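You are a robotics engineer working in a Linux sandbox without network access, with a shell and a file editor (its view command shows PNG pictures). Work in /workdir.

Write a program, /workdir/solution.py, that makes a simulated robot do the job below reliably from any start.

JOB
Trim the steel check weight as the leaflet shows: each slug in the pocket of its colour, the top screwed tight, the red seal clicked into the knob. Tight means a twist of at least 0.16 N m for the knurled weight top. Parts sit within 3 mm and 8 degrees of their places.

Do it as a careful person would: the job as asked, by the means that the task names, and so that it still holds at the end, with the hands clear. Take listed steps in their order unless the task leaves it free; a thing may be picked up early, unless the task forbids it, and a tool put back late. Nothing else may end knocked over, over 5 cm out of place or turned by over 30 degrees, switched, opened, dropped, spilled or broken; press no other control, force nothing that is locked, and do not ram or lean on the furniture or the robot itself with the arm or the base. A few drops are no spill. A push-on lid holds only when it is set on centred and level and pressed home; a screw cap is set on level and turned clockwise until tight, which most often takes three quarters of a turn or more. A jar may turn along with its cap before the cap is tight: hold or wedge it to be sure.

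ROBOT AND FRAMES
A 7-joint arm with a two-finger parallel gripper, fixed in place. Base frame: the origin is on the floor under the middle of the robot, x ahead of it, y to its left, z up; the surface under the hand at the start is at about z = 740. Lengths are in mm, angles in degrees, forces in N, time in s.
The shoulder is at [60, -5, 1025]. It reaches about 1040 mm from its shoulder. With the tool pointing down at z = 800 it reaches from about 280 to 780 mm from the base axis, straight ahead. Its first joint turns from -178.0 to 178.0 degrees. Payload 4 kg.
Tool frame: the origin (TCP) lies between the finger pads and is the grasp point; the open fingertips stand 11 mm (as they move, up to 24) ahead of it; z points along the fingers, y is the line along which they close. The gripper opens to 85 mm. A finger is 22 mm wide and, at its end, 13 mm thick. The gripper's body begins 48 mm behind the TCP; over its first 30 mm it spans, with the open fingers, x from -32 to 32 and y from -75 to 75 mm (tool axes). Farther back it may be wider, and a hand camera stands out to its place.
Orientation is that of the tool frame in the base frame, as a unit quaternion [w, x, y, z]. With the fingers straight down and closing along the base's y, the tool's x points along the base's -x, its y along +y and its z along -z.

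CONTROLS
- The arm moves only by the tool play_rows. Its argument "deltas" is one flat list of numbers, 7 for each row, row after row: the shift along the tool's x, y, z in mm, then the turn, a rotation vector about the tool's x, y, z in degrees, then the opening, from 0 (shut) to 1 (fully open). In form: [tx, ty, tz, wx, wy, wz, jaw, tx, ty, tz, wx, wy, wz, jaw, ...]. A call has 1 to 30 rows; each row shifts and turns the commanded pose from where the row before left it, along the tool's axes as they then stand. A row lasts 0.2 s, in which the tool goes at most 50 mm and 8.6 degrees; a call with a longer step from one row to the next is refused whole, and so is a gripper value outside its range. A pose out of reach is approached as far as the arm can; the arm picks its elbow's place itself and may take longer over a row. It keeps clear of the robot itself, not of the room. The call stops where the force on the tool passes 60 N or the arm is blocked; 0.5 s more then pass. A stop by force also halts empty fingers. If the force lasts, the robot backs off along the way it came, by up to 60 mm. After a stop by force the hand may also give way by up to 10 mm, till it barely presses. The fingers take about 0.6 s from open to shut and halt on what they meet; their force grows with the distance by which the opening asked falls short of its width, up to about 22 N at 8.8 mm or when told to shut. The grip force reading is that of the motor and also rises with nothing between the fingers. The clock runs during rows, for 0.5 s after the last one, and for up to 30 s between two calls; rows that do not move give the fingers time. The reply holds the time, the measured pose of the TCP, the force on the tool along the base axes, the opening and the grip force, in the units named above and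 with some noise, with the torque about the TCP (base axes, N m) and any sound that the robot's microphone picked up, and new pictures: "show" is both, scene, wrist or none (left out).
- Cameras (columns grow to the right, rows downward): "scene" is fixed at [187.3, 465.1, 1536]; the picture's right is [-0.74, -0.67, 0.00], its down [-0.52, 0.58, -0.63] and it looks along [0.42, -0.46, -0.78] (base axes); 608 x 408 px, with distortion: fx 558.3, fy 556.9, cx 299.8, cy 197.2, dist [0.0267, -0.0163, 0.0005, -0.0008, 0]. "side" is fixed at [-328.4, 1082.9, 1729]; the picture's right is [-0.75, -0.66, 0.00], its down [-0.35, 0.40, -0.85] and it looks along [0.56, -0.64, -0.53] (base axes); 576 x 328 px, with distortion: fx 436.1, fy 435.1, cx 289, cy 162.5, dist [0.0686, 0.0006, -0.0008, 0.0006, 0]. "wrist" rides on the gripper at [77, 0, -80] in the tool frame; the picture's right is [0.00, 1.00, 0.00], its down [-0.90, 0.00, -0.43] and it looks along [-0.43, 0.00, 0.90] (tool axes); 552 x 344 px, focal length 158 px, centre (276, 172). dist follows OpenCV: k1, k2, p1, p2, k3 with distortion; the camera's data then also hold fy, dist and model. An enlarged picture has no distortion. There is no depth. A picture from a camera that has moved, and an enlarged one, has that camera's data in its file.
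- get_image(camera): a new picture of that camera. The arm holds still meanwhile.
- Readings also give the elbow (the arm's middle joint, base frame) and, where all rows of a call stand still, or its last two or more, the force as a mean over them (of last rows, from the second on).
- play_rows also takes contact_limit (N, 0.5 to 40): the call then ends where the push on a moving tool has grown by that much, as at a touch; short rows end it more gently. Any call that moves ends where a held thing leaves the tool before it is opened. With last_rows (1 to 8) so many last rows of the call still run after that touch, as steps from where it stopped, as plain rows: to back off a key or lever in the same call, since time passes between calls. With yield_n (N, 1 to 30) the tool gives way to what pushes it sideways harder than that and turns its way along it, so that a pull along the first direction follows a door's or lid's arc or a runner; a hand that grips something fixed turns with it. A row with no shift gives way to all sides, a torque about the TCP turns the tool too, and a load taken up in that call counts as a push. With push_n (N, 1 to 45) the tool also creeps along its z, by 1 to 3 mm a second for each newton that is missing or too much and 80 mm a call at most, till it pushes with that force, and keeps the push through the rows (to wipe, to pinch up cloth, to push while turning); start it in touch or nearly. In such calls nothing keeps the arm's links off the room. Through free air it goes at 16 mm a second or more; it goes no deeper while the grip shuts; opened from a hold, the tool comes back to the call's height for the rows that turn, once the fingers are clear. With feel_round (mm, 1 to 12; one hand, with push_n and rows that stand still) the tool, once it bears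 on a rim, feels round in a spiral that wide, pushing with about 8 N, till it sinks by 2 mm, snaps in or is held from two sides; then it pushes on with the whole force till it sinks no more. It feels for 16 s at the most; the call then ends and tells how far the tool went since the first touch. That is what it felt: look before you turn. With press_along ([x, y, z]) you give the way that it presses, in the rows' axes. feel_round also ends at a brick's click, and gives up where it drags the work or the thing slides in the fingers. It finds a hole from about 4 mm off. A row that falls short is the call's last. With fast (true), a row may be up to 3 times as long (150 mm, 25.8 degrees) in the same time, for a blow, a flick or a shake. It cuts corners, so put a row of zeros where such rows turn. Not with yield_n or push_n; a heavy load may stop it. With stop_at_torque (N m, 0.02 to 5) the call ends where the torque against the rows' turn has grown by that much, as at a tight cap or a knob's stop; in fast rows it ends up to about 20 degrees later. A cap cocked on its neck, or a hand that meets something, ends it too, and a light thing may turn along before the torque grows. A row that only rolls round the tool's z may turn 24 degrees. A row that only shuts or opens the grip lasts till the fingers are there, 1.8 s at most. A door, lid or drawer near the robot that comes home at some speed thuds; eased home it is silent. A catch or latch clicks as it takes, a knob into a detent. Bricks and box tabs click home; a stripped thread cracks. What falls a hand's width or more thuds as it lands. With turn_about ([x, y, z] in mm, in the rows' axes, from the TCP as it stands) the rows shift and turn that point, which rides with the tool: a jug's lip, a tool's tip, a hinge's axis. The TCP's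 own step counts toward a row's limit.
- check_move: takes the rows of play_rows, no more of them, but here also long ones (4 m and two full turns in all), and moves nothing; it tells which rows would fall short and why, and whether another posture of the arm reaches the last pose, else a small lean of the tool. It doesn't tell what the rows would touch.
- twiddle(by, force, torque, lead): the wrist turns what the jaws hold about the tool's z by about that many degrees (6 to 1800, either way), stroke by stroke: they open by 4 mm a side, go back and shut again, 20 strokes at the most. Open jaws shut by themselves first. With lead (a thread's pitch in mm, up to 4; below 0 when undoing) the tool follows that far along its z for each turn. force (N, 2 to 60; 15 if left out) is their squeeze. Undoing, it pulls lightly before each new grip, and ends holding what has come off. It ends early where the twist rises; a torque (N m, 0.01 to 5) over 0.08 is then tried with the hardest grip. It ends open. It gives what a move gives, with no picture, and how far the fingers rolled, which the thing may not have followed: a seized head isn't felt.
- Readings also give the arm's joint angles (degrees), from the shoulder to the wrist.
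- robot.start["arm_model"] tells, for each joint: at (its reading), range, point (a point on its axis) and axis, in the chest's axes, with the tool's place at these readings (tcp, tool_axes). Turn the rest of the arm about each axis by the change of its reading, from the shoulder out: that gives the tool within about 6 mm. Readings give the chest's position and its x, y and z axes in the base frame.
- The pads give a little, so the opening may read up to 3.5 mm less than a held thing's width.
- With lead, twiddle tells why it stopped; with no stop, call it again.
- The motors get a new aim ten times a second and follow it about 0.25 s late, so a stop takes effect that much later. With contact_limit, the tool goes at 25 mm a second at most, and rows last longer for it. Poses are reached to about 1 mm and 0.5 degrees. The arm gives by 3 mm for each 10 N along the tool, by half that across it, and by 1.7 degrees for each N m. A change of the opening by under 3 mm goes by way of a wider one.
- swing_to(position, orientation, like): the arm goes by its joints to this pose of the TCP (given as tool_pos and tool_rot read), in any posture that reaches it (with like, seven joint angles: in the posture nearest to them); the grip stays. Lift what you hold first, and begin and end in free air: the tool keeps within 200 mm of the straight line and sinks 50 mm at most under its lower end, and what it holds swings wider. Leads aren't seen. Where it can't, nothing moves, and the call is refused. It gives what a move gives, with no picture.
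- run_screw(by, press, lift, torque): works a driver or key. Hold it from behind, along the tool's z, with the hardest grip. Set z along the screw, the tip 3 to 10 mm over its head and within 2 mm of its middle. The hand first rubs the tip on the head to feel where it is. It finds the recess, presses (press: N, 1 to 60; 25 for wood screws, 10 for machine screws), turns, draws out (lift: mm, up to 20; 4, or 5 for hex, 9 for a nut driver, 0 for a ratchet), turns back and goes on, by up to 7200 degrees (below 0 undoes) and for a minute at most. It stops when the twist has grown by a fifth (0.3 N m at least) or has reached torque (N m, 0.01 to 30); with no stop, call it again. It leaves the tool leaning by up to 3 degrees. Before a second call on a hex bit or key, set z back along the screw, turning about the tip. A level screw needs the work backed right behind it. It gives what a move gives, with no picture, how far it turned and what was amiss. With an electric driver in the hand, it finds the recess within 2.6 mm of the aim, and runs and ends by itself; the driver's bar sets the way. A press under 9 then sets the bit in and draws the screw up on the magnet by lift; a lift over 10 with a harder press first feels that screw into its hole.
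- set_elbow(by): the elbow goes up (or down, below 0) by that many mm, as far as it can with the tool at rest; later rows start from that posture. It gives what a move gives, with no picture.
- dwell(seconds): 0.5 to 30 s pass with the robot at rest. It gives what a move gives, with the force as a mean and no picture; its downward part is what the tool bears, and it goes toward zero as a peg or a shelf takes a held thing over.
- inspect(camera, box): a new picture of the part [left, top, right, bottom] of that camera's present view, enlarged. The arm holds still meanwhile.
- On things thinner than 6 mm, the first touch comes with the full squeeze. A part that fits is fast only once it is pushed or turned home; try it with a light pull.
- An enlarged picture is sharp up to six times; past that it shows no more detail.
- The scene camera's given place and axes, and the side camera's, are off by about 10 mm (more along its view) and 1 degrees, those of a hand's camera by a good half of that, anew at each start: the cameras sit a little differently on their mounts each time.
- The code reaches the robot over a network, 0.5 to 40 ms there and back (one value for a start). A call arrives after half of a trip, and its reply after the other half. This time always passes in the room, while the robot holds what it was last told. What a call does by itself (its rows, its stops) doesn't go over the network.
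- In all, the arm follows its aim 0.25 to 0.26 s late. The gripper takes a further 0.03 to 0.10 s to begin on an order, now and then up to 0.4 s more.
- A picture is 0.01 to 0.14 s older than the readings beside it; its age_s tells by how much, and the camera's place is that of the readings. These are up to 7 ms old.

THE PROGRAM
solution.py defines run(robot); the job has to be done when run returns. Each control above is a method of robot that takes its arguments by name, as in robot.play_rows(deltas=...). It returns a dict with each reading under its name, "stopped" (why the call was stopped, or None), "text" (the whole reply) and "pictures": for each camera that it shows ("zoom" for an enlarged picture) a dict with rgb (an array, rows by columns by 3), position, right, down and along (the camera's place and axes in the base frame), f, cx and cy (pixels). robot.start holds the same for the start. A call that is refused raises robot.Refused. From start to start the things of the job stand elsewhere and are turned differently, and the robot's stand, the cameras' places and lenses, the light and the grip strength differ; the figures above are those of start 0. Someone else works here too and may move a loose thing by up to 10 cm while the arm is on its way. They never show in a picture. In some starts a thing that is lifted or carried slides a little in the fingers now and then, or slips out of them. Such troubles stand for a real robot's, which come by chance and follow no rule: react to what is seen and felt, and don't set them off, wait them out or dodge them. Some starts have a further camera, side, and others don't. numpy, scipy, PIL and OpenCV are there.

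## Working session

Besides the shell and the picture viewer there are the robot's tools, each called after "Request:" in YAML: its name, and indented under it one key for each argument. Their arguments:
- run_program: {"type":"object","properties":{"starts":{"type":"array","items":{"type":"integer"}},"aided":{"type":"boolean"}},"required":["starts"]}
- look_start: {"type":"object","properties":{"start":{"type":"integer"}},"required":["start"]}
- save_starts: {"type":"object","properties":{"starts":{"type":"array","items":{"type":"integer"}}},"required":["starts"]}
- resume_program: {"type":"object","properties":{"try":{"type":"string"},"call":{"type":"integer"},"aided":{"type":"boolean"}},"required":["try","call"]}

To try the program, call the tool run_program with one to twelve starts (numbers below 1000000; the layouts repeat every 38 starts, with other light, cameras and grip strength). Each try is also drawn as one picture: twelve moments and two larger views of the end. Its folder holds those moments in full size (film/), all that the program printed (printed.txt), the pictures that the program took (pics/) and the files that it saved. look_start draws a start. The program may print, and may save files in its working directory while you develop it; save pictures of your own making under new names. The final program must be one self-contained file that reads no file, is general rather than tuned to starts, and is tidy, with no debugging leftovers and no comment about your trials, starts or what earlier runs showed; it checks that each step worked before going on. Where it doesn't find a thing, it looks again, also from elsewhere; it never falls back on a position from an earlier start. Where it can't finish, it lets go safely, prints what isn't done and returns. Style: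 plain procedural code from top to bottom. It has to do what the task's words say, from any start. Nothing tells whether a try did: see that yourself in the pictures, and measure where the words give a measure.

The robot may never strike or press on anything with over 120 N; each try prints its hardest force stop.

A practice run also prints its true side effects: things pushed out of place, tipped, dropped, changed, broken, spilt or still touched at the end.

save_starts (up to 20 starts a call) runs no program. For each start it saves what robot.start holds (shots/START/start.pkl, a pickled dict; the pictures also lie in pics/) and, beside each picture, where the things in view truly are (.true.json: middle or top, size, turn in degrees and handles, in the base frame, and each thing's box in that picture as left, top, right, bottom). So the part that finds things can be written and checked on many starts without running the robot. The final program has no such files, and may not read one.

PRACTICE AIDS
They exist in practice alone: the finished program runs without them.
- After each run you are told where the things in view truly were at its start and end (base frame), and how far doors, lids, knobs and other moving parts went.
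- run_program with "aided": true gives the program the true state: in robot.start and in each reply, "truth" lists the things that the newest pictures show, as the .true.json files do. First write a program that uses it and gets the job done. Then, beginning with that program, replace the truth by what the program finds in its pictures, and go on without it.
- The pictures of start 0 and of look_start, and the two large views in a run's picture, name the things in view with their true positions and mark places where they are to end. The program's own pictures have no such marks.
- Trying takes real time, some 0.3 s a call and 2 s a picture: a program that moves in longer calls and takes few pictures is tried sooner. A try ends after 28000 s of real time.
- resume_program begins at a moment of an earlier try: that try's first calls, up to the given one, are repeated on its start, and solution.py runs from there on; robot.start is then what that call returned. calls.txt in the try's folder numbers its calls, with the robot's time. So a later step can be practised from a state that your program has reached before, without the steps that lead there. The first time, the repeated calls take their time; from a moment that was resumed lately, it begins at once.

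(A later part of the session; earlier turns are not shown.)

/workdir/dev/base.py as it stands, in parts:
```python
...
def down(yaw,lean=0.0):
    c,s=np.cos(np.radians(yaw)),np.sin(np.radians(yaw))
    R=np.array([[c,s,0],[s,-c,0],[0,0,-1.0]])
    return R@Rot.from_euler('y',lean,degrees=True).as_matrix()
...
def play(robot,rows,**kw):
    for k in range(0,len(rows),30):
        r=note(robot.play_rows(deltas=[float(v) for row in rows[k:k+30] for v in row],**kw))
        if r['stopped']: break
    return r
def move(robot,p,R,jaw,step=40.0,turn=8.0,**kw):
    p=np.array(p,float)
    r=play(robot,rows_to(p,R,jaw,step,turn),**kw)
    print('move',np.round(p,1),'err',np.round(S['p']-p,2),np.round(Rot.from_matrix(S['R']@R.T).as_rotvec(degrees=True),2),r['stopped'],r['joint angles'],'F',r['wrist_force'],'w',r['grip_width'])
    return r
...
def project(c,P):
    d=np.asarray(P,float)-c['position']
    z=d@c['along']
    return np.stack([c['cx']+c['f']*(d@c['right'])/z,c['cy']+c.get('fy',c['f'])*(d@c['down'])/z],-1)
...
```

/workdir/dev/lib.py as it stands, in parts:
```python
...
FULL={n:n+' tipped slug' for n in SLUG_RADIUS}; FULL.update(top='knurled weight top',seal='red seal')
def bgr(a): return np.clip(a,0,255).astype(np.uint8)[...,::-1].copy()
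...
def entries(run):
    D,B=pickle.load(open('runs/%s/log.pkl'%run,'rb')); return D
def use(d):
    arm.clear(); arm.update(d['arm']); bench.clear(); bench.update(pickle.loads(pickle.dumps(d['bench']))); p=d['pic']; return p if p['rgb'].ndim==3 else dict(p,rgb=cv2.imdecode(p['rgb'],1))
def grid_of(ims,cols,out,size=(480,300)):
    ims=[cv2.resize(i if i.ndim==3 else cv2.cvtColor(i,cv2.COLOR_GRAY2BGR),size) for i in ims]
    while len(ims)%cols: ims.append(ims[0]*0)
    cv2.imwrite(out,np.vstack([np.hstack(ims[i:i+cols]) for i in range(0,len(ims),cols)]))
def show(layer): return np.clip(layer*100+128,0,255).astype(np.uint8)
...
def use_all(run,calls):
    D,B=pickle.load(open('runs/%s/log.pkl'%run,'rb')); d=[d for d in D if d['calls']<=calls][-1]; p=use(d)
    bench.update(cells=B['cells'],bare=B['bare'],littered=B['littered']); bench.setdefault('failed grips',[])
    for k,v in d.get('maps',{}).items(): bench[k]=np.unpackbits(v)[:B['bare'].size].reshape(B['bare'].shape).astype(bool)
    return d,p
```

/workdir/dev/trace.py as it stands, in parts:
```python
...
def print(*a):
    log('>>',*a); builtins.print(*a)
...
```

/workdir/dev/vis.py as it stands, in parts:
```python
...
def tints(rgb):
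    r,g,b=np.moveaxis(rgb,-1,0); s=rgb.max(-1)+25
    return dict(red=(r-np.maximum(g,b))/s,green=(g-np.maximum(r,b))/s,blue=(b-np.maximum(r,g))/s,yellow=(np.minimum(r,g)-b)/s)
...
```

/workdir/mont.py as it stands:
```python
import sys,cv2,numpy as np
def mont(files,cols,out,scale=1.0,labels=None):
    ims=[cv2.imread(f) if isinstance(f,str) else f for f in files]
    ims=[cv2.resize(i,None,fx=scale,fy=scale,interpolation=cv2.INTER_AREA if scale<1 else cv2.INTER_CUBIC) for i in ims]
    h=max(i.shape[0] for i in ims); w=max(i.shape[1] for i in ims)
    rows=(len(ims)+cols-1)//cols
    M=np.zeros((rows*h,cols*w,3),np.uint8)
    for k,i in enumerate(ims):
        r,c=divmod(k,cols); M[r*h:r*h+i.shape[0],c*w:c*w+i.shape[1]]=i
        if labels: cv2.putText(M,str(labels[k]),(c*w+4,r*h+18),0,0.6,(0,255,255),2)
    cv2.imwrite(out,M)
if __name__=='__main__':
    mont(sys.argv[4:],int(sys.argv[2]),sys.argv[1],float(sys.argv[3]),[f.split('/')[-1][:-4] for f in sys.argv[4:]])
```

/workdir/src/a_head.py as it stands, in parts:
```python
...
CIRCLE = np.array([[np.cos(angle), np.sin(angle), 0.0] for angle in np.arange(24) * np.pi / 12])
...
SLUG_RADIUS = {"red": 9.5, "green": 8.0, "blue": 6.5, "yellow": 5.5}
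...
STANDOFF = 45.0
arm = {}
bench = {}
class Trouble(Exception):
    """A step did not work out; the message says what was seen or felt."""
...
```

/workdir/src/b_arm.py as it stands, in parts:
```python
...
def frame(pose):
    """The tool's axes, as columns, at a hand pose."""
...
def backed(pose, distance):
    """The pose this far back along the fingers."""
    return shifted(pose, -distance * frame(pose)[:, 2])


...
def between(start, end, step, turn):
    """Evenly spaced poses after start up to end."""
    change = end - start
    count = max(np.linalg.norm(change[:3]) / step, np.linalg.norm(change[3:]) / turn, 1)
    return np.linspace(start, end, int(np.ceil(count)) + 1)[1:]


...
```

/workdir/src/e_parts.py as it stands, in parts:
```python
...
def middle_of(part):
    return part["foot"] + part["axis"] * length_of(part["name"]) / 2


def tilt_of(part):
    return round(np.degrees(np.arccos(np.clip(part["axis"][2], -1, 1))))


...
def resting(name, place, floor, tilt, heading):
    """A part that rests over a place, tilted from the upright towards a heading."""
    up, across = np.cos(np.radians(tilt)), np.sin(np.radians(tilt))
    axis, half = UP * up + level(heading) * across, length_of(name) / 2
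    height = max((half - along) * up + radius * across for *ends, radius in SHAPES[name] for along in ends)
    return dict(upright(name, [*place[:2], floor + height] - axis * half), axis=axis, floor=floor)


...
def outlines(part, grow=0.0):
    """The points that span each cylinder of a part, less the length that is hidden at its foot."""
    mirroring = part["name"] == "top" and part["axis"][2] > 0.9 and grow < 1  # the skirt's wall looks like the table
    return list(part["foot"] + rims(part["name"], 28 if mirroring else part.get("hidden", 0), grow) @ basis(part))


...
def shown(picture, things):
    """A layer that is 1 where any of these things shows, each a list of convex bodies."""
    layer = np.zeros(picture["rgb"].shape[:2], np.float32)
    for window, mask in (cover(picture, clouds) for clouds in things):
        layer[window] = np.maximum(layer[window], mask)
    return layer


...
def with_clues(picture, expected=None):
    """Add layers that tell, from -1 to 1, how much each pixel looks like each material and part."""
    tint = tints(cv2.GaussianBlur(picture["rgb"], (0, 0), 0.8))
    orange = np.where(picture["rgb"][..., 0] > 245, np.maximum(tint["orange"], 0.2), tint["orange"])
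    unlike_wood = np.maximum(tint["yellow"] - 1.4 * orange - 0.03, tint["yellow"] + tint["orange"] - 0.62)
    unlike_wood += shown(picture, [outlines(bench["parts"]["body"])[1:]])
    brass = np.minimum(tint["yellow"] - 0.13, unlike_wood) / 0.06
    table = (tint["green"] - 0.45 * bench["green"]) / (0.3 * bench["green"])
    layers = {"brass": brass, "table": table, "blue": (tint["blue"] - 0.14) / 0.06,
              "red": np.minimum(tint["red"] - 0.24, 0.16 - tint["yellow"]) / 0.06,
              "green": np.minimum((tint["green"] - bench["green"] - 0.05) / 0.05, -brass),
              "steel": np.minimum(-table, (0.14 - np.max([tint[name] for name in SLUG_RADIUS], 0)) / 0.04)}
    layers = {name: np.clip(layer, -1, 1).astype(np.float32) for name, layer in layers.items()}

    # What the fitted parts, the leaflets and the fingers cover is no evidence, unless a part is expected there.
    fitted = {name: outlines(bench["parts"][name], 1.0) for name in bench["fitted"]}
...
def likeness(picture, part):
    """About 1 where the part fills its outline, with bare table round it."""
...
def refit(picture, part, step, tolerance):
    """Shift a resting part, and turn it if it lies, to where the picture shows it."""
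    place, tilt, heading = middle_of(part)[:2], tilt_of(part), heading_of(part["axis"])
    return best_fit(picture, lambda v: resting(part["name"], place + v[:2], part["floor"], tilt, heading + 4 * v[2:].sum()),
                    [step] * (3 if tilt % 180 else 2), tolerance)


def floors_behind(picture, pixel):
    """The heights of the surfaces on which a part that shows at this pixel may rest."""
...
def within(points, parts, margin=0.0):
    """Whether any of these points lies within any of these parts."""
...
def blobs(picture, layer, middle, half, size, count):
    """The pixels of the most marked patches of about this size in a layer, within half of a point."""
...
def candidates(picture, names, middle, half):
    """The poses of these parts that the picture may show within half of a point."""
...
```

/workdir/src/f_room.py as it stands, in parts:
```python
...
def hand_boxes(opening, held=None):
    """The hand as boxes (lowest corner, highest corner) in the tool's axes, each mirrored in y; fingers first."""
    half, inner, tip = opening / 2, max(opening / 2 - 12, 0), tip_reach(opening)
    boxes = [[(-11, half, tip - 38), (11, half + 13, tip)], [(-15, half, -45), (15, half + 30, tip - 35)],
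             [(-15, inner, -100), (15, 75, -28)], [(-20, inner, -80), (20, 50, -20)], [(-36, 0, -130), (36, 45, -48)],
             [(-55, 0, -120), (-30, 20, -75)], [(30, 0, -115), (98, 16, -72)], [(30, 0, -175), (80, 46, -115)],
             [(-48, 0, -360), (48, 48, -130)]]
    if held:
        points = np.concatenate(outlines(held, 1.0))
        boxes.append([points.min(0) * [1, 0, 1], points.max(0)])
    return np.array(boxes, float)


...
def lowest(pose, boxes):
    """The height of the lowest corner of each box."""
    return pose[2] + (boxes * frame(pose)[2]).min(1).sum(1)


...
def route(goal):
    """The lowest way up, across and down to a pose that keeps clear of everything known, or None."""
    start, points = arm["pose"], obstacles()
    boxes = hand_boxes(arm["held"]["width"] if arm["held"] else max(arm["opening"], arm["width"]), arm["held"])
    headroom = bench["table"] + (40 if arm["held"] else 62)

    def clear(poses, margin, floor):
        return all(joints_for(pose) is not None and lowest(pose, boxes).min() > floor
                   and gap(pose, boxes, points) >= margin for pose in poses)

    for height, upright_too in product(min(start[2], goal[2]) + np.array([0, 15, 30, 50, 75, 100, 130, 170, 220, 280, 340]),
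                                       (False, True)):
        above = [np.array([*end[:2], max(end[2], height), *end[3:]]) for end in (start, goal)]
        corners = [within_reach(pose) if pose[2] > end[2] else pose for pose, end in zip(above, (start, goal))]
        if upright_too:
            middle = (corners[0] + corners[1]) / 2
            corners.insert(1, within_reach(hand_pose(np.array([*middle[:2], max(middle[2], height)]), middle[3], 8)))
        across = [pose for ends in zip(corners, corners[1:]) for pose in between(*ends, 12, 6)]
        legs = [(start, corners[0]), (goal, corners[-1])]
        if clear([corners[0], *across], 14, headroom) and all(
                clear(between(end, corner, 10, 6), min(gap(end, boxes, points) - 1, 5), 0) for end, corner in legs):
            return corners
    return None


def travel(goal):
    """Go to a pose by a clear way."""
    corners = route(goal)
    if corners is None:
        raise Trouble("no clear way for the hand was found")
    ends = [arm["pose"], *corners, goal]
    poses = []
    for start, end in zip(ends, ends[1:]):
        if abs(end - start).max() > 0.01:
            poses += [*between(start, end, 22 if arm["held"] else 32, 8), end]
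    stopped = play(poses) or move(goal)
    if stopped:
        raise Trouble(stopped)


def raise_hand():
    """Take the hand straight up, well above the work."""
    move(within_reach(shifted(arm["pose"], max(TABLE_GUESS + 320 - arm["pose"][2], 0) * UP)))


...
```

```bash
cd /workdir && cut -c1-170 runs/026_start27/log.txt | sed -n 129,165p; cat > t.py <<'E'
exec(open('dev/lib.py').read())
for run,c,name in (('026_start27',274,'blue'),('026_start27',301,'blue'),('026_start24',220,'yellow'),('026_start24',249,'yellow')):
    d,p=use_all(run,c)
    part=bench['parts'][name]
    print(run,c,'pose now',arm['pose'],'opening',arm['opening'],'part',middle_of(part),part['axis'])
    pose=backed(arm['pose'],-STANDOFF)
    ax=frame(pose)
    print('  grip',pose,'part ends in tool',ax.T@(part['foot']-pose[:3]),ax.T@(part['foot']+28*part['axis']-pose[:3]),'lowest',lowest(pose,hand_boxes(2*SLUG_RADIUS[name])[:1])-part['floor'])
E
python3 t.py
```

```text
[355.9 c304]   feel False [-0.4 -1.9  0.9]
[358.6 c306] picked blue [524.4 238.3 803.6  56.5 -10. ] held [-4.8  0.  23.4] w 13.2 cpu 3.3
[358.6 c306]   approach None
[358.6 c307]    stop: row 15: the held thing left the tool; t thud [561.2, 160.6, 903.6] [0.8, -1.5, -1.1] [0.1, 0.02, -0.02]
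[367.7 c308] >> Trying the blue slug again: the blue slug has left the fingers
[371.0 c312]   proud blue None
[373.8 c320]   see yellow mid [612.9 184.3 753.9] ax [0.0, 0.0, 1.0] q 0.93 n7 err [ 0.9  0.3 -0.1] tilt 0
[373.8 c320]   see seal mid [528.6  30.  748.4] ax [0.0, 0.0, 1.0] q 0.82 n6 err [ 0.6 -0.   0.4] tilt 0
[373.8 c320]   see top mid [ 555.2 -100.2  767.9] ax [0.0, 0.0, 1.0] q 0.94 n7 err [ 0.2  1.8 -0.1] tilt 0
[373.8 c320]   see blue mid [545.6 207.6 746.4] ax [0.89, 0.45, 0.0] q 0.49 n1 err [ 1.6  1.6 -0.6] tilt 90
[378.2 c328]   see yellow mid [612.7 184.  753.9] ax [0.0, 0.0, 1.0] q 0.94 n7 err [ 0.7  0.  -0.1] tilt 0
[378.2 c328]   see seal mid [528.4  30.3 748.4] ax [0.0, 0.0, 1.0] q 0.85 n6 err [0.4 0.3 0.4] tilt 0
[378.2 c328]   see top mid [555.  -99.9 767.9] ax [0.0, 0.0, 1.0] q 0.80 n7 err [-0.   2.1 -0.1] tilt 0
[378.2 c328]   see blue mid [545.4 206.7 746.4] ax [-0.83, -0.55, 0.0] q 0.78 n2 err [ 1.4  0.7 -0.6] tilt 90
[383.9 c331]   see yellow mid [612.1 183.7 753.9] ax [0.0, 0.0, 1.0] q 0.37 n8 err [ 0.1 -0.3 -0.1] tilt 0
[383.9 c331]   see blue mid [544.6 205.9 746.4] ax [0.82, 0.57, 0.0] q 0.83 n3 err [ 0.6 -0.1 -0.6] tilt 90
[388.3 c334]   see blue mid [544.5 205.8 746.4] ax [-0.82, -0.58, 0.0] q 0.86 n4 err [ 0.5 -0.2 -0.6] tilt 90
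[389.6 c336]   see blue mid [544.5 205.7 746.4] ax [0.82, 0.57, 0.0] q 0.86 n4 err [ 0.5 -0.3 -0.6] tilt 90
[393.1 c338]   feel False [ 0.9  1.  -0.9]
[397.7 c341] >> Trying the blue slug again: the fingers shut to 0 mm at the blue slug
[401.6 c344]   proud blue None
[404.5 c352]   see yellow mid [612.9 184.1 753.9] ax [0.0, 0.0, 1.0] q 0.92 n8 err [ 0.9  0.1 -0.1] tilt 0
[404.5 c352]   see top mid [ 555.3 -100.5  767.9] ax [0.0, 0.0, 1.0] q 0.93 n7 err [ 0.3  1.5 -0.1] tilt 0
[404.5 c352]   see seal mid [528.7  29.8 748.4] ax [0.0, 0.0, 1.0] q 0.82 n6 err [ 0.7 -0.2  0.4] tilt 0
[408.8 c360]   see yellow mid [612.7 183.9 753.9] ax [0.0, 0.0, 1.0] q 0.94 n8 err [ 0.7 -0.1 -0.1] tilt 0
[408.8 c360]   see seal mid [528.3  30.4 748.4] ax [0.0, 0.0, 1.0] q 0.86 n6 err [0.3 0.4 0.4] tilt 0
[408.8 c360]   see top mid [554.7 -99.7 767.9] ax [0.0, 0.0, 1.0] q 0.77 n7 err [-0.3  2.3 -0.1] tilt 0
[414.9 c368]   see yellow mid [612.3 184.4 753.9] ax [0.0, 0.0, 1.0] q 0.91 n8 err [ 0.3  0.4 -0.1] tilt 0
[414.9 c368]   see seal mid [528.5  30.  748.4] ax [0.0, 0.0, 1.0] q 0.79 n6 err [ 0.5 -0.   0.4] tilt 0
[414.9 c368]   see top mid [ 555.4 -101.2  767.9] ax [0.0, 0.0, 1.0] q 0.93 n7 err [ 0.4  0.8 -0.1] tilt 0
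[419.6 c376]   see seal mid [528.4  30.1 748.4] ax [0.0, 0.0, 1.0] q 0.84 n6 err [0.4 0.1 0.4] tilt 0
[419.6 c376]   see top mid [ 554.6 -100.3  767.9] ax [0.0, 0.0, 1.0] q 0.94 n7 err [-0.4  1.7 -0.1] tilt 0
[426.0 c384]   see yellow mid [612.7 183.1 753.9] ax [0.0, 0.0, 1.0] q 0.94 n8 err [ 0.7 -0.9 -0.1] tilt 0
[426.0 c384]   see top mid [ 555.1 -100.2  767.9] ax [0.0, 0.0, 1.0] q 0.70 n7 err [ 0.1  1.8 -0.1] tilt 0
[432.9 c392]   see yellow mid [612.3 184.  753.9] ax [0.0, 0.0, 1.0] q 0.88 n8 err [ 0.3 -0.  -0.1] tilt 0
[432.9 c392]   see seal mid [528.4  29.7 748.4] ax [0.0, 0.0, 1.0] q 0.78 n6 err [ 0.4 -0.3  0.4] tilt 0
[432.9 c392]   see top mid [ 556.7 -101.1  767.9] ax [0.0, 0.0, 1.0] q 0.53 n7 err [ 1.7  0.9 -0.1] tilt 0
026_start27 274 pose now [557.11 252.35 805.19  32.34 -30.  ] opening 22.0 part [520.09 228.78 746.42] [0.84 0.53 0.  ]
  grip [538.1  240.31 766.21  32.34 -30.  ] part ends in tool [-20.74   0.11  34.84] [ 3.51  0.11 20.84] lowest [0.01]
026_start27 301 pose now [529.46 246.84 812.19  56.38 -10.  ] opening 22.0 part [527.1  243.09 746.42] [0.55 0.83 0.  ]
  grip [525.13 240.34 767.87  56.38 -10.  ] part ends in tool [-6.73  0.11 22.97] [20.84  0.11 18.11] lowest [2.41]
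026_start24 220 pose now [474.57 238.78 808.3  115.75 -30.  ] opening 20.0 part [491.48 203.42 746.15] [-0.43  0.9   0.  ]
  grip [484.34 218.52 769.33 115.75 -30.  ] part ends in tool [-15.    -0.13  35.43] [ 9.25 -0.13 21.43] lowest [2.4]
026_start24 249 pose now [495.09 231.57 803.45  92.52 -30.  ] opening 30.5 part [493.81 185.52 746.15] [0.46 0.89 0.  ]
  grip [496.08 209.09 764.48  92.52 -30.  ] part ends in tool [-21.64 -10.3   33.66] [-0.64  3.7  21.54] lowest [-2.45]
```

```bash
cd /workdir && cat > t.py <<'E'
exec(open('dev/lib.py').read())
D=[d for d in entries('026_start27') if 345<d['calls']<402]
ims=[]
for d in D:
    p=use(d); t=d['truth'].get(FULL['blue'])
    c=np.array([532,192,746.5])
    px=project(p,c).astype(int); print(d['calls'],p['eye'],px,t and t['centre'],bench['parts']['body']['foot'])
    pc=with_clues(p)
    for part in candidates(pc,['blue','yellow','seal'],c,60):
        if np.linalg.norm(middle_of(part)-c)<30: print('    ',part['name'],middle_of(part),tilt_of(part),round(part['likeness'],2))
    x,y=np.clip(px,(90,60),(p['rgb'].shape[1]-90,p['rgb'].shape[0]-60))
    ims.append(bgr(p['rgb'][y-60:y+60,x-90:x+90]))
grid_of(ims,4,'v/a.png',(360,240))
E
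python3 t.py
```

```text
352 [ 469.6   116.04 1143.96] [762 371] [532.0, 192.0, 747.0] [535.58 140.17 739.92]
360 [ 409.49  319.15 1142.77] [1020  372] [532.0, 192.0, 747.0] [535.58 140.17 739.92]
368 [ 531.89  -83.36 1141.27] [505 373] [532.0, 192.0, 747.0] [535.58 140.17 739.92]
376 [ 392.98   94.05 1142.87] [762 269] [532.0, 192.0, 747.0] [535.58 140.17 739.92]
384 [ 460.69  461.65 1144.07] [1160  483] [532.0, 192.0, 747.0] [535.58 140.17 739.92]
392 [ 650.99 -171.96 1140.37] [367 481] [532.0, 192.0, 747.0] [535.58 140.17 739.92]
400 [ 575.49  147.65 1143.27] [763 505] [532.0, 192.0, 747.0] [535.58 140.17 739.92]
     yellow [542.17 193.93 753.92] 0 0.24
```

View /workdir/v/a.png

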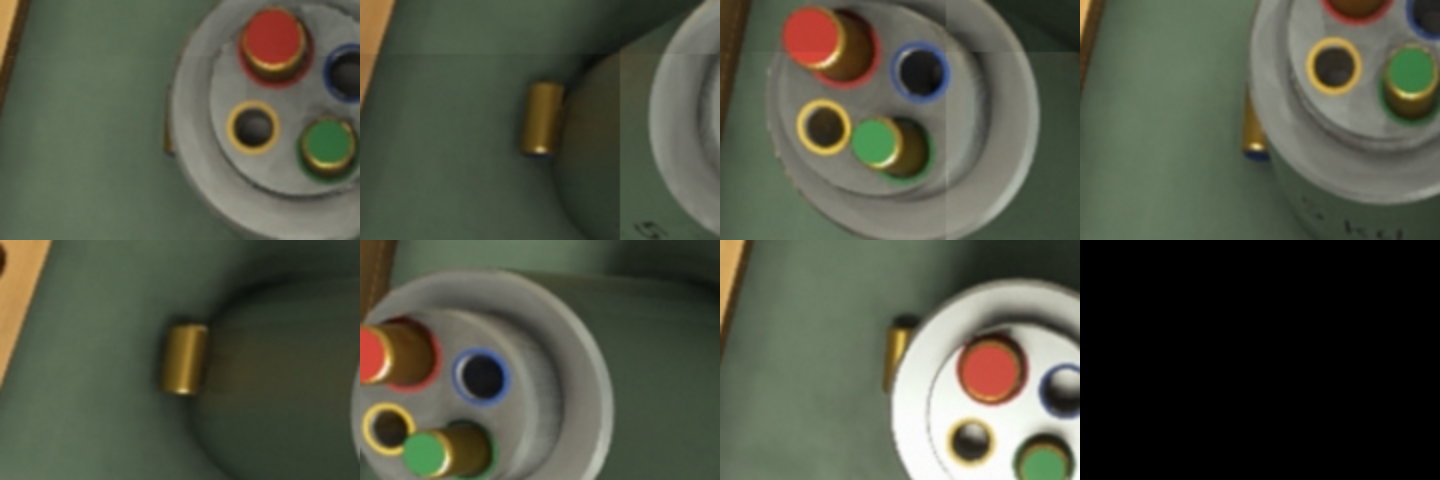

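```bash
cd /workdir && cat > t.py <<'E'
exec(open('dev/lib.py').read())
D=[d for d in entries('026_start27') if d['calls'] in (360,384)]
ims=[]
for d in D:
    p=use(d)
    c=np.array([532,192,746.5])
    px=project(p,c).astype(int)
    pc=with_clues(p)
    x,y=np.clip(px,(90,60),(p['rgb'].shape[1]-90,p['rgb'].shape[0]-60))
    w=np.s_[y-60:y+60,x-90:x+90]
    ims+=[bgr(p['rgb'][w]),show(pc['brass'][w]),show(pc['colour'][w]),show(pc['table'][w])]
    print(p['rgb'][y-2:y+3,x-6:x+7:2].mean(0), arm['balance'])
    print(blobs(pc,pc['colour'],c,60,6,16),px,floors_behind(pc,px))
    for h in range(0,180,30):
        g=refit(pc,resting('blue',c,bench['table'],90,h),2,0.2); print(middle_of(g),likeness(pc,g),within(middle_of(g),[bench['parts']['body']],3))
grid_of(ims,4,'v/a.png',(360,240))
E
python3 t.py
```

```text
[[ 65.8  54.   18.4]
 [ 82.2  65.2  22.2]
 [ 91.8  72.8  24.8]
 [104.   80.6  29. ]
 [103.6  80.8  32.4]
 [ 84.   65.4  22.8]
 [ 63.6  49.   16.6]] [0.98 0.97 1.05]
[[1020.48  374.4 ]
 [1045.99  376.07]
 [1062.84  344.59]] [1020  372] [np.float64(739.9162146719341)]
[535.22 185.86 746.42] 0.1414063374537362 True
[534.82 185.88 746.42] 0.14489194487506418 True
[538.38 179.37 746.42] 0.01565254932013449 True
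[539.94 180.03 746.42] -0.06109227462414668 True
[538.52 182.23 746.42] -0.06084926206798702 True
[537.89 178.19 746.42] 0.007126102127483325 True
[[ 66.8  55.4  19.6]
 [ 84.4  69.   23. ]
 [100.8  79.6  27.6]
 [119.   93.6  31.8]
 [150.  118.4  47.8]
 [153.6 121.4  51. ]
 [102.4  79.   27.4]] [0.98 0.97 1.05]
[[1162.1   476.38]
 [1201.53  487.1 ]] [1160  483] [np.float64(739.9162146719341)]
[533.07 188.65 746.42] 0.17557604398232884 False
[534.44 188.09 746.42] 0.1647177061786831 True
[534.09 186.41 746.42] 0.10857841497663945 True
[535.05 178.37 746.42] 0.04063441768601905 True
[533.44 180.83 746.42] 0.119420606984322 True
[533.41 182.67 746.42] 0.10209975087368217 True
```

View /workdir/v/a.png

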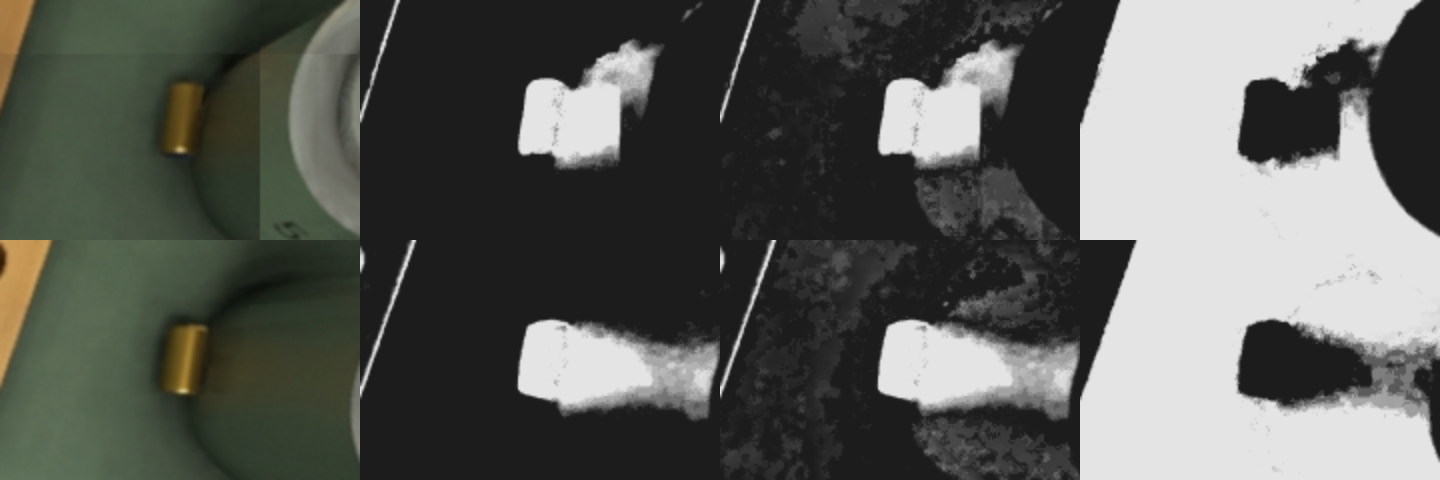

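```bash
cd /workdir && cat > t.py <<'E'
exec(open('dev/lib.py').read())
ims=[]
for run,calls,c in (('026_start27',(360,384),[532,192,746.5]),('026_start27',(96,99,169,173),[513,199,748]),('026_start24',(107,110),[472,57,748])):
  for d in [d for d in entries(run) if d['calls'] in calls]:
    p=use(d); c=np.array(c,float)
    px=project(p,c).astype(int)
    t=tints(cv2.GaussianBlur(p['rgb'],(0,0),0.8))
    r=int(45*p['f']/np.linalg.norm(c-p['eye'])); r=min(r,p['rgb'].shape[0]//2)
    x,y=np.clip(px,(r*3//2,r),(p['rgb'].shape[1]-r*3//2,p['rgb'].shape[0]-r))
    w=np.s_[y-r:y+r,x-r*3//2:x+r*3//2]
    ims+=[bgr(p['rgb'][w]),cv2.applyColorMap(np.uint8(np.clip(np.floor(t['yellow'][w]*10)/6*255,0,255)),cv2.COLORMAP_JET)]
grid_of(ims,4,'v/a.png',(360,240))
E
python3 t.py
```

```text
(no output)
```

View /workdir/v/a.png

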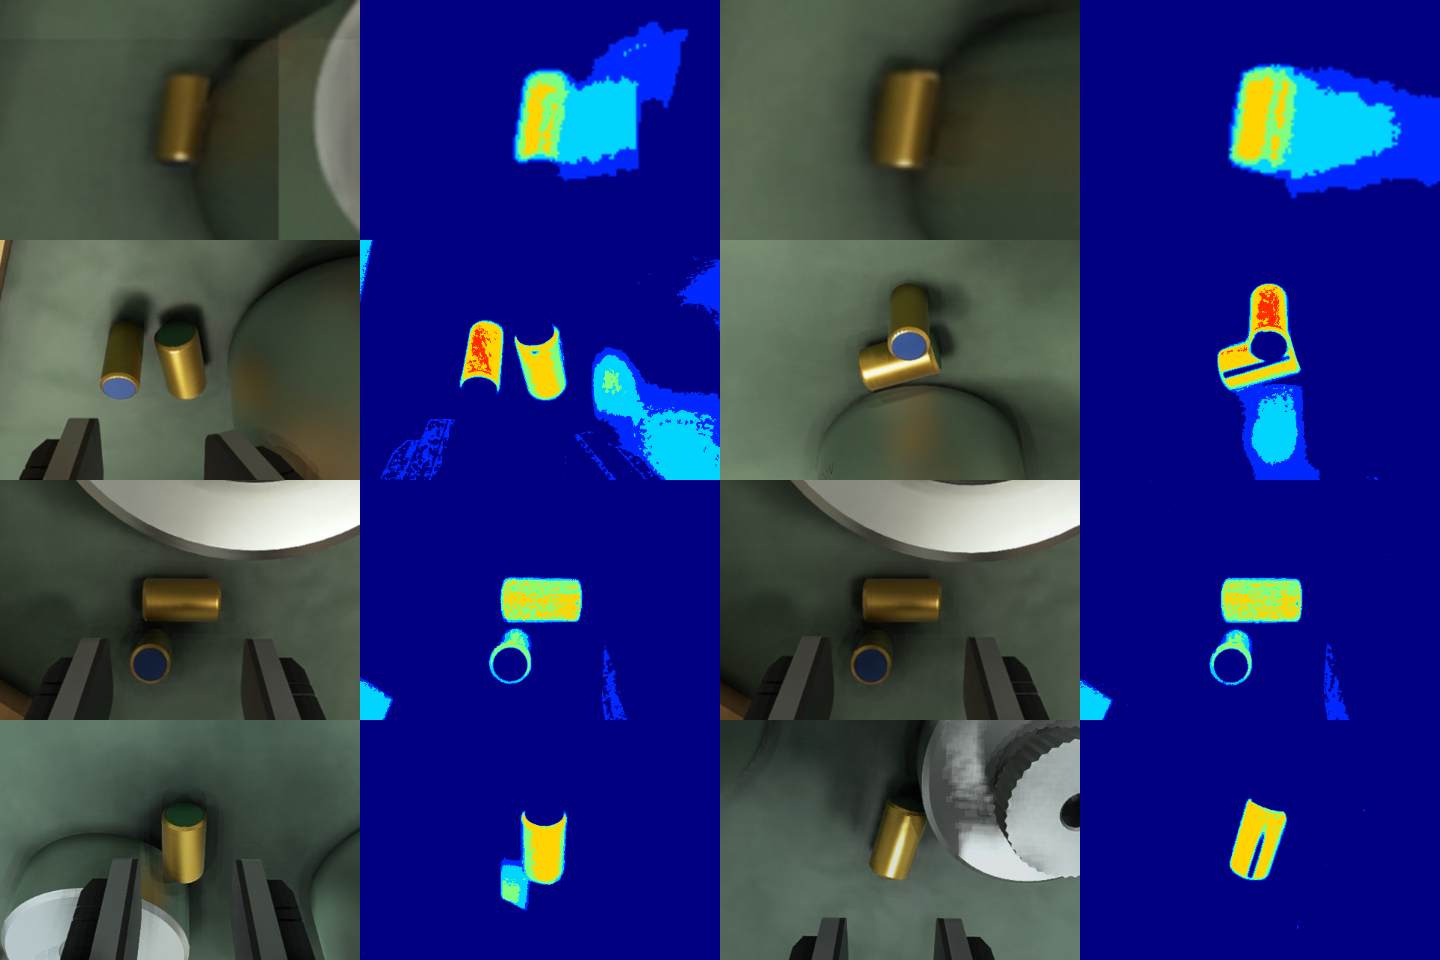

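```bash
cd /workdir && cut -c1-150 runs/026_start22/log.txt | grep -n -A48 "DROPPED seal" | grep -v "see top\|see yellow" | head -60; cut -c1-170 runs/026_start20/log.txt | grep -B8 -A6 "blocked" | head -40
```

```text
129:[505.2 c375] DROPPED seal tilt [ 64.5 623.6 814.9  23.3  71.4]
130-[505.2 c375] >> Trying the seal again: dropped on purpose
131-[514.6 c378]   proud seal None
132-[518.4 c386]   see seal mid [ 56.7 621.3 748. ] ax [0.72, -0.41, 0.56] q 0.76 n1 err [-0.3  1.3 -0. ] tilt 180
133-[523.0 c389]   see seal mid [ 57.4 620.4 748.4] ax [0.0, 0.0, -1.0] q 0.85 n2 err [0.4 0.4 0.4] tilt 180
134-[527.8 c392]   see seal mid [ 56.8 620.6 748.4] ax [0.0, 0.0, -1.0] q 0.89 n3 err [-0.2  0.6  0.4] tilt 180
135-[530.9 c395]   see seal mid [ 56.8 620.8 748.4] ax [0.0, 0.0, -1.0] q 0.87 n4 err [-0.2  0.8  0.4] tilt 180
136-[532.0 c397]   see seal mid [ 57.  620.6 748.4] ax [0.0, 0.0, -1.0] q 0.87 n4 err [-0.   0.6  0.4] tilt 180
137-[535.5 c399]   feel False [ 0.2  1.3 -0.4]
138-[538.1 c401] picked seal [ 47.5 624.  803.7 165.  -30. ] held [-3.1  0.  15. ] w 15.9 cpu 1.3
139-[538.1 c401]   approach None
140-[546.7 c404]    stop: row 17: the force on the tool changed b None [78.4, 623.1, 768.4] [-0.6, -0.3, 1.1] [0.0, -0.01, 0.0]
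141-[550.5 c404]   feel True [-0.4  0.2  6. ] foot [-246.4  110.3 -123. ]
142-[553.4 c406] set down [101.2 622.6 807.6  -0.8 -29.9] cpu 1.1
143-[556.4 c409]   see seal mid [ 67.8 623.9 748.4] ax [0.0, 0.0, -1.0] q 0.85 n1 err [-0.2  0.9  0.4] tilt 180
144-[561.2 c412]   see seal mid [ 68.1 623.8 748.4] ax [0.0, 0.0, -1.0] q 0.85 n2 err [0.1 0.8 0.4] tilt 180
145-[566.0 c415]   see seal mid [ 67.5 623.9 748.4] ax [0.0, 0.0, -1.0] q 0.89 n3 err [-0.5  0.9  0.4] tilt 180
146-[573.4 c418]   see seal mid [ 67.7 623.7 748.4] ax [0.0, 0.0, -1.0] q 0.85 n3 err [-0.3  0.7  0.4] tilt 180
147-[574.5 c420]   see seal mid [ 68.  623.9 748.4] ax [0.0, 0.0, -1.0] q 0.84 n3 err [-0.   0.9  0.4] tilt 180
148-[577.7 c422]   feel False [ 0.4 -0.1 -0.8]
149-[580.4 c424] picked seal [ 77.8 625.8 802.9  15.  -30. ] held [-3.5  0.  14.6] w 15.9 cpu 1.2
150-[580.4 c424]   approach None
151-[584.4 c427]    stop: row 16: the force on the tool changed b None [79.4, 619.0, 767.9] [0.6, -0.1, 0.7] [-0.02, 0.0, 0.0]
152-[588.2 c427]   feel True [0.4 0.1 6.1] foot [-245.6  106.1 -122.9]
153-[591.0 c429] set down [101.9 618.7 807.2  -0.7 -30.3] cpu 1.1
154-[594.0 c432]   see seal mid [ 68.7 619.5 748.4] ax [0.0, 0.0, -1.0] q 0.85 n1 err [-0.3  0.5  0.4] tilt 180
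155-[598.8 c435]   see seal mid [ 68.3 619.6 748.4] ax [0.0, 0.0, -1.0] q 0.85 n2 err [-0.7  0.6  0.4] tilt 180
156-[603.6 c438]   see seal mid [ 68.3 619.8 748.4] ax [0.0, 0.0, -1.0] q 0.90 n3 err [-0.7  0.8  0.4] tilt 180
157-[610.9 c441]   see seal mid [ 68.8 619.9 748.4] ax [0.0, 0.0, -1.0] q 0.85 n3 err [-0.2  0.9  0.4] tilt 180
158-[612.0 c443]   see seal mid [ 68.9 620.1 748.4] ax [0.0, 0.0, -1.0] q 0.85 n3 err [-0.1  1.1  0.4] tilt 180
159-[615.5 c445]   feel False [-0.6  0.1 -0.1]
160-[618.1 c447] picked seal [ 77.9 622.9 803.1  15.  -30. ] held [-2.4 -0.  14.9] w 15.9 cpu 1.2
161-[618.1 c447]   approach None
162-[622.1 c450]    stop: row 17: the force on the tool changed b None [77.2, 619.7, 768.6] [1.1, 0.0, 1.1] [-0.01, 0.01, -0.03]
163-[625.9 c450]   feel True [-0.9  0.8  5.9] foot [-246.9  106.8 -123.1]
164-[628.8 c452] set down [ 99.9 619.1 807.8  -0.8 -29.8] cpu 1.1
165-[631.7 c455]   see seal mid [ 67.5 620.3 748.4] ax [0.0, 0.0, -1.0] q 0.85 n1 err [0.5 0.3 0.4] tilt 180
166-[636.5 c458]   see seal mid [ 67.2 620.1 748.4] ax [0.0, 0.0, -1.0] q 0.85 n2 err [0.2 0.1 0.4] tilt 180
167-[641.3 c461]   see seal mid [ 66.8 620.3 748.4] ax [0.0, 0.0, -1.0] q 0.89 n3 err [-0.2  0.3  0.4] tilt 180
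168-[648.6 c464]   see seal mid [ 67.4 620.4 748.4] ax [0.0, 0.0, -1.0] q 0.85 n3 err [0.4 0.4 0.4] tilt 180
169-[649.8 c466]   see seal mid [ 67.2 620.2 748.4] ax [0.0, 0.0, -1.0] q 0.85 n3 err [0.2 0.2 0.4] tilt 180
170-[653.9 c469]   feel False [-0.6  0.6 -0.5]
171-[656.6 c471] picked seal [ 77.7 623.3 803.6  15.  -30. ] held [-3.1  0.  15.4] w 16.3 cpu 1.1
172-[656.6 c471]   approach None
173-[660.6 c474]    stop: row 17: the force on the tool changed b None [78.0, 619.5, 768.1] [0.9, 0.0, 1.2] [0.03, 0.0, 0.01]
174-[664.4 c474]   feel True [-1.   0.6  5.4] foot [-247.   106.6 -123.6]
175-[667.4 c476] set down [100.3 619.1 807.4  -0.7 -30. ] cpu 1.2
176-[670.4 c479]   see seal mid [ 68.4 620.2 748.4] ax [0.0, 0.0, -1.0] q 0.85 n1 err [0.4 0.2 0.4] tilt 180
177-[675.2 c482]   see seal mid [ 68.2 620.1 748.4] ax [0.0, 0.0, -1.0] q 0.85 n2 err [0.2 0.1 0.4] tilt 180
[337.7 c275]   mouth [0.05, -0.19, 0.0]
[337.7 c275]   approach [123.7 -31.5  10.5]
[342.2 c278]   feel False [ 0.3  1.  -0.4] foot [  0.2   1.  -11. ]
[349.5 c283]   proud yellow -1.0
[352.7 c286]   see top mid [636.   42.4 767.9] ax [0.0, 0.0, 1.0] q 0.91 n8 err [ 0.   0.4 -0.1] tilt 0
[353.9 c288]   see top mid [636.2  42.5 767.9] ax [0.0, 0.0, 1.0] q 0.91 n8 err [ 0.2  0.5 -0.1] tilt 0
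[357.6 c290]   feel False [-0.1 -0.5 -0.5]
[360.3 c292] picked top [636.3  42.5 840.4   0.    0. ] held [-0.3  0.  66.1] w 35.7 cpu 0.7
[360.3 c293]    stop: row 22: the arm was blocked (hand on so None [604.2, -71.3, 850.7] [-0.1, -0.3, -4.6] [0.15, 0.05, 0.01]
[365.2 c293] >> Trying the top again: stopped in row 22: the arm was blocked (hand on something outside); the commanded pose is now the measured one
[371.3 c296]    stop: row 16: the force on the tool changed b None [605.9, -80.0, 806.5] [0.0, -0.2, -2.6] [0.03, 0.0, -0.03]
[375.0 c296]   feel True [1.1 0.2 6.5] foot [  70.9 -269.9  -95.5]
[377.8 c298] set down [606.2 -80.  851.8  -8.6  -0.3] cpu 0.5
[381.5 c301]   proud top None
[385.4 c304]   see top mid [604.6 -80.1 767.9] ax [0.0, 0.0, 1.0] q 0.90 n1 err [-0.4 -0.1 -0.1] tilt 0
[386.6 c306]   see top mid [604.6 -80.2 767.9] ax [0.0, 0.0, 1.0] q 0.90 n1 err [-0.4 -0.2 -0.1] tilt 0
```

```bash
cd /workdir && grep -n "^ *29[2-4]\b" runs/026_start20/calls.txt | cut -c1-400; grep leaflets runs/026_start20/log.txt; ls runs/026_start20/film runs/026_start20/pics | head -20; python3 - <<'E'
exec(open('dev/lib.py').read())
d,p=use_all('026_start20',288)
print(bench['parts']['body']['foot'],arm['shoulder'],bench['leaflets'])
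E
```

```text
292:292 360.3 s play_rows
293:293 365.2 s play_rows
294:294 370.4 s play_rows
[ 42.8 c40] leaflets [array([839.8, 154.3, 829.9])] green 0.108
runs/026_start20/film:
00_0s.png
01_27s.png
02_60s.png
03_85s.png
04_111s.png
05_144s.png
06_192s.png
07_240s.png
08_304s.png
09_378s.png
10_499s.png
11_611s.png

runs/026_start20/pics:
000_scene.json
000_scene.png
000_side.json
000_side.png
000_wrist.json
[534.24 189.85 739.89] [  60.1   -0.1 1024.7] [array([[ 707.38,  -56.28,  739.89],
       [ 837.37,  -57.8 , 1009.89],
       [ 967.36,  -59.32,  739.89],
       [ 712.33,  367.89,  739.89],
       [ 842.32,  366.37, 1009.89],
       [ 972.31,  364.86,  739.89]])]
```

```bash
cd /workdir && python3 - <<'E'
import cv2,numpy as np
a=cv2.imread('runs/026_start20/pics/000_scene.png'); b=cv2.imread('runs/026_start20/pics/000_side.png')
b=cv2.resize(b,None,fx=a.shape[0]/b.shape[0],fy=a.shape[0]/b.shape[0])
cv2.imwrite('v/a.png',np.hstack([a,b]))
exec(open('dev/lib.py').read())
d,p=use_all('026_start20',288)
print(arm['pose'])
E
```

```text
[635.81  42.49 850.38  -0.     0.  ]
```

View /workdir/v/a.png

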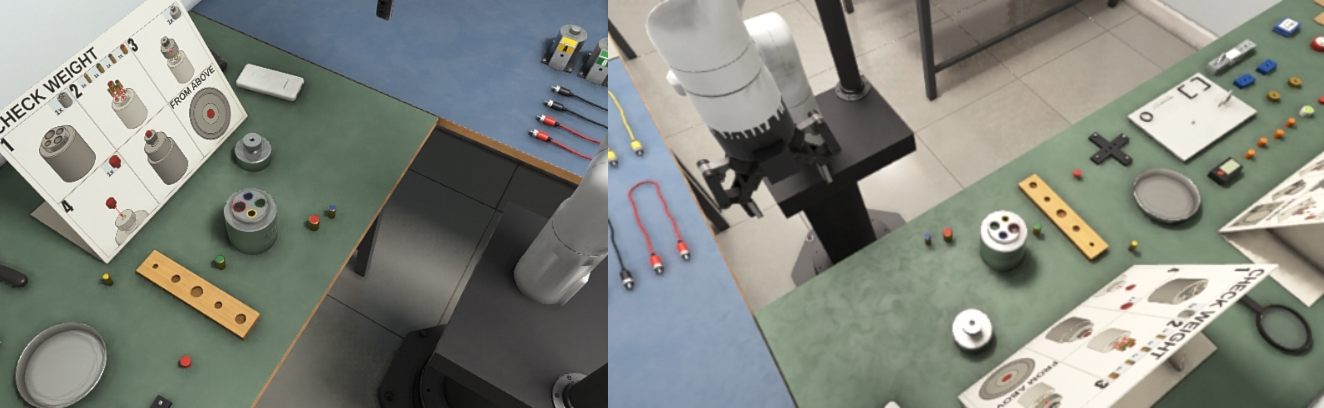

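```bash
cd /workdir && rm -rf src_c4 && cp -r src src_c4 && cat > t.py <<'E'
from dev.ed import *
# mirror images in the steel walls
sub('e','''    brass = np.minimum(tint["yellow"] - 0.13, unlike_wood) / 0.06
''','''    walls = [outlines(bench["parts"][name], 1.0)[0] for name in ("body", "top") if name in bench["parts"]]
    mirror = shown(picture, [[wall] for wall in walls]) - shown(picture, [[wall[-2 * len(CIRCLE):]] for wall in walls])
    brass = np.minimum(tint["yellow"] - 0.13 - 0.16 * mirror, unlike_wood) / 0.06  # mirror images are paler
''')
# the wrist
sub('f','''             [(-48, 0, -360), (48, 48, -130)]]''','''             [(-48, 0, -200), (48, 48, -130)], [(-62, 0, -400), (62, 62, -200)]]''')
# goals have to be clear themselves
sub('f','''    for height, upright_too in product(min(start[2], goal[2]) + np.array([0, 15, 30, 50, 75, 100, 130, 170, 220, 280, 340]),
                                       (False, True)):
''','''    if not clear([goal], 1, bench["table"]):
        return None
    for rise, upright_too in product((0, 15, 30, 50, 75, 100, 130, 170, 220, 280, 340), (False, True)):
        height = min(start[2], goal[2]) + rise
''')
cut('f','def travel(goal):','def raise_hand','''def travel(goal):
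    """Go to a pose by a clear way; the empty hand feels its way down."""
    corners = route(goal)
    if corners is None:
        raise Trouble("no clear way for the hand was found")
    ends = [arm["pose"], *corners, np.array([*goal[:2], min(corners[-1][2], goal[2] + 50), *goal[3:]])]
    if abs(corners[-1] - goal)[:2].max() > 0.01:
        ends[-1] = goal + (corners[-1] - goal) * min(50 / np.linalg.norm((corners[-1] - goal)[:3]), 1)
    poses = []
    for start, end in zip(ends, ends[1:]):
        if abs(end - start).max() > 0.01:
            poses += [*between(start, end, 22 if arm["held"] else 32, 8), end]
    stopped = play(poses) or move(goal, contact_limit=15)
    if stopped:
        raise Trouble(stopped)


''')
E
echo
```

```text
(no output)
```

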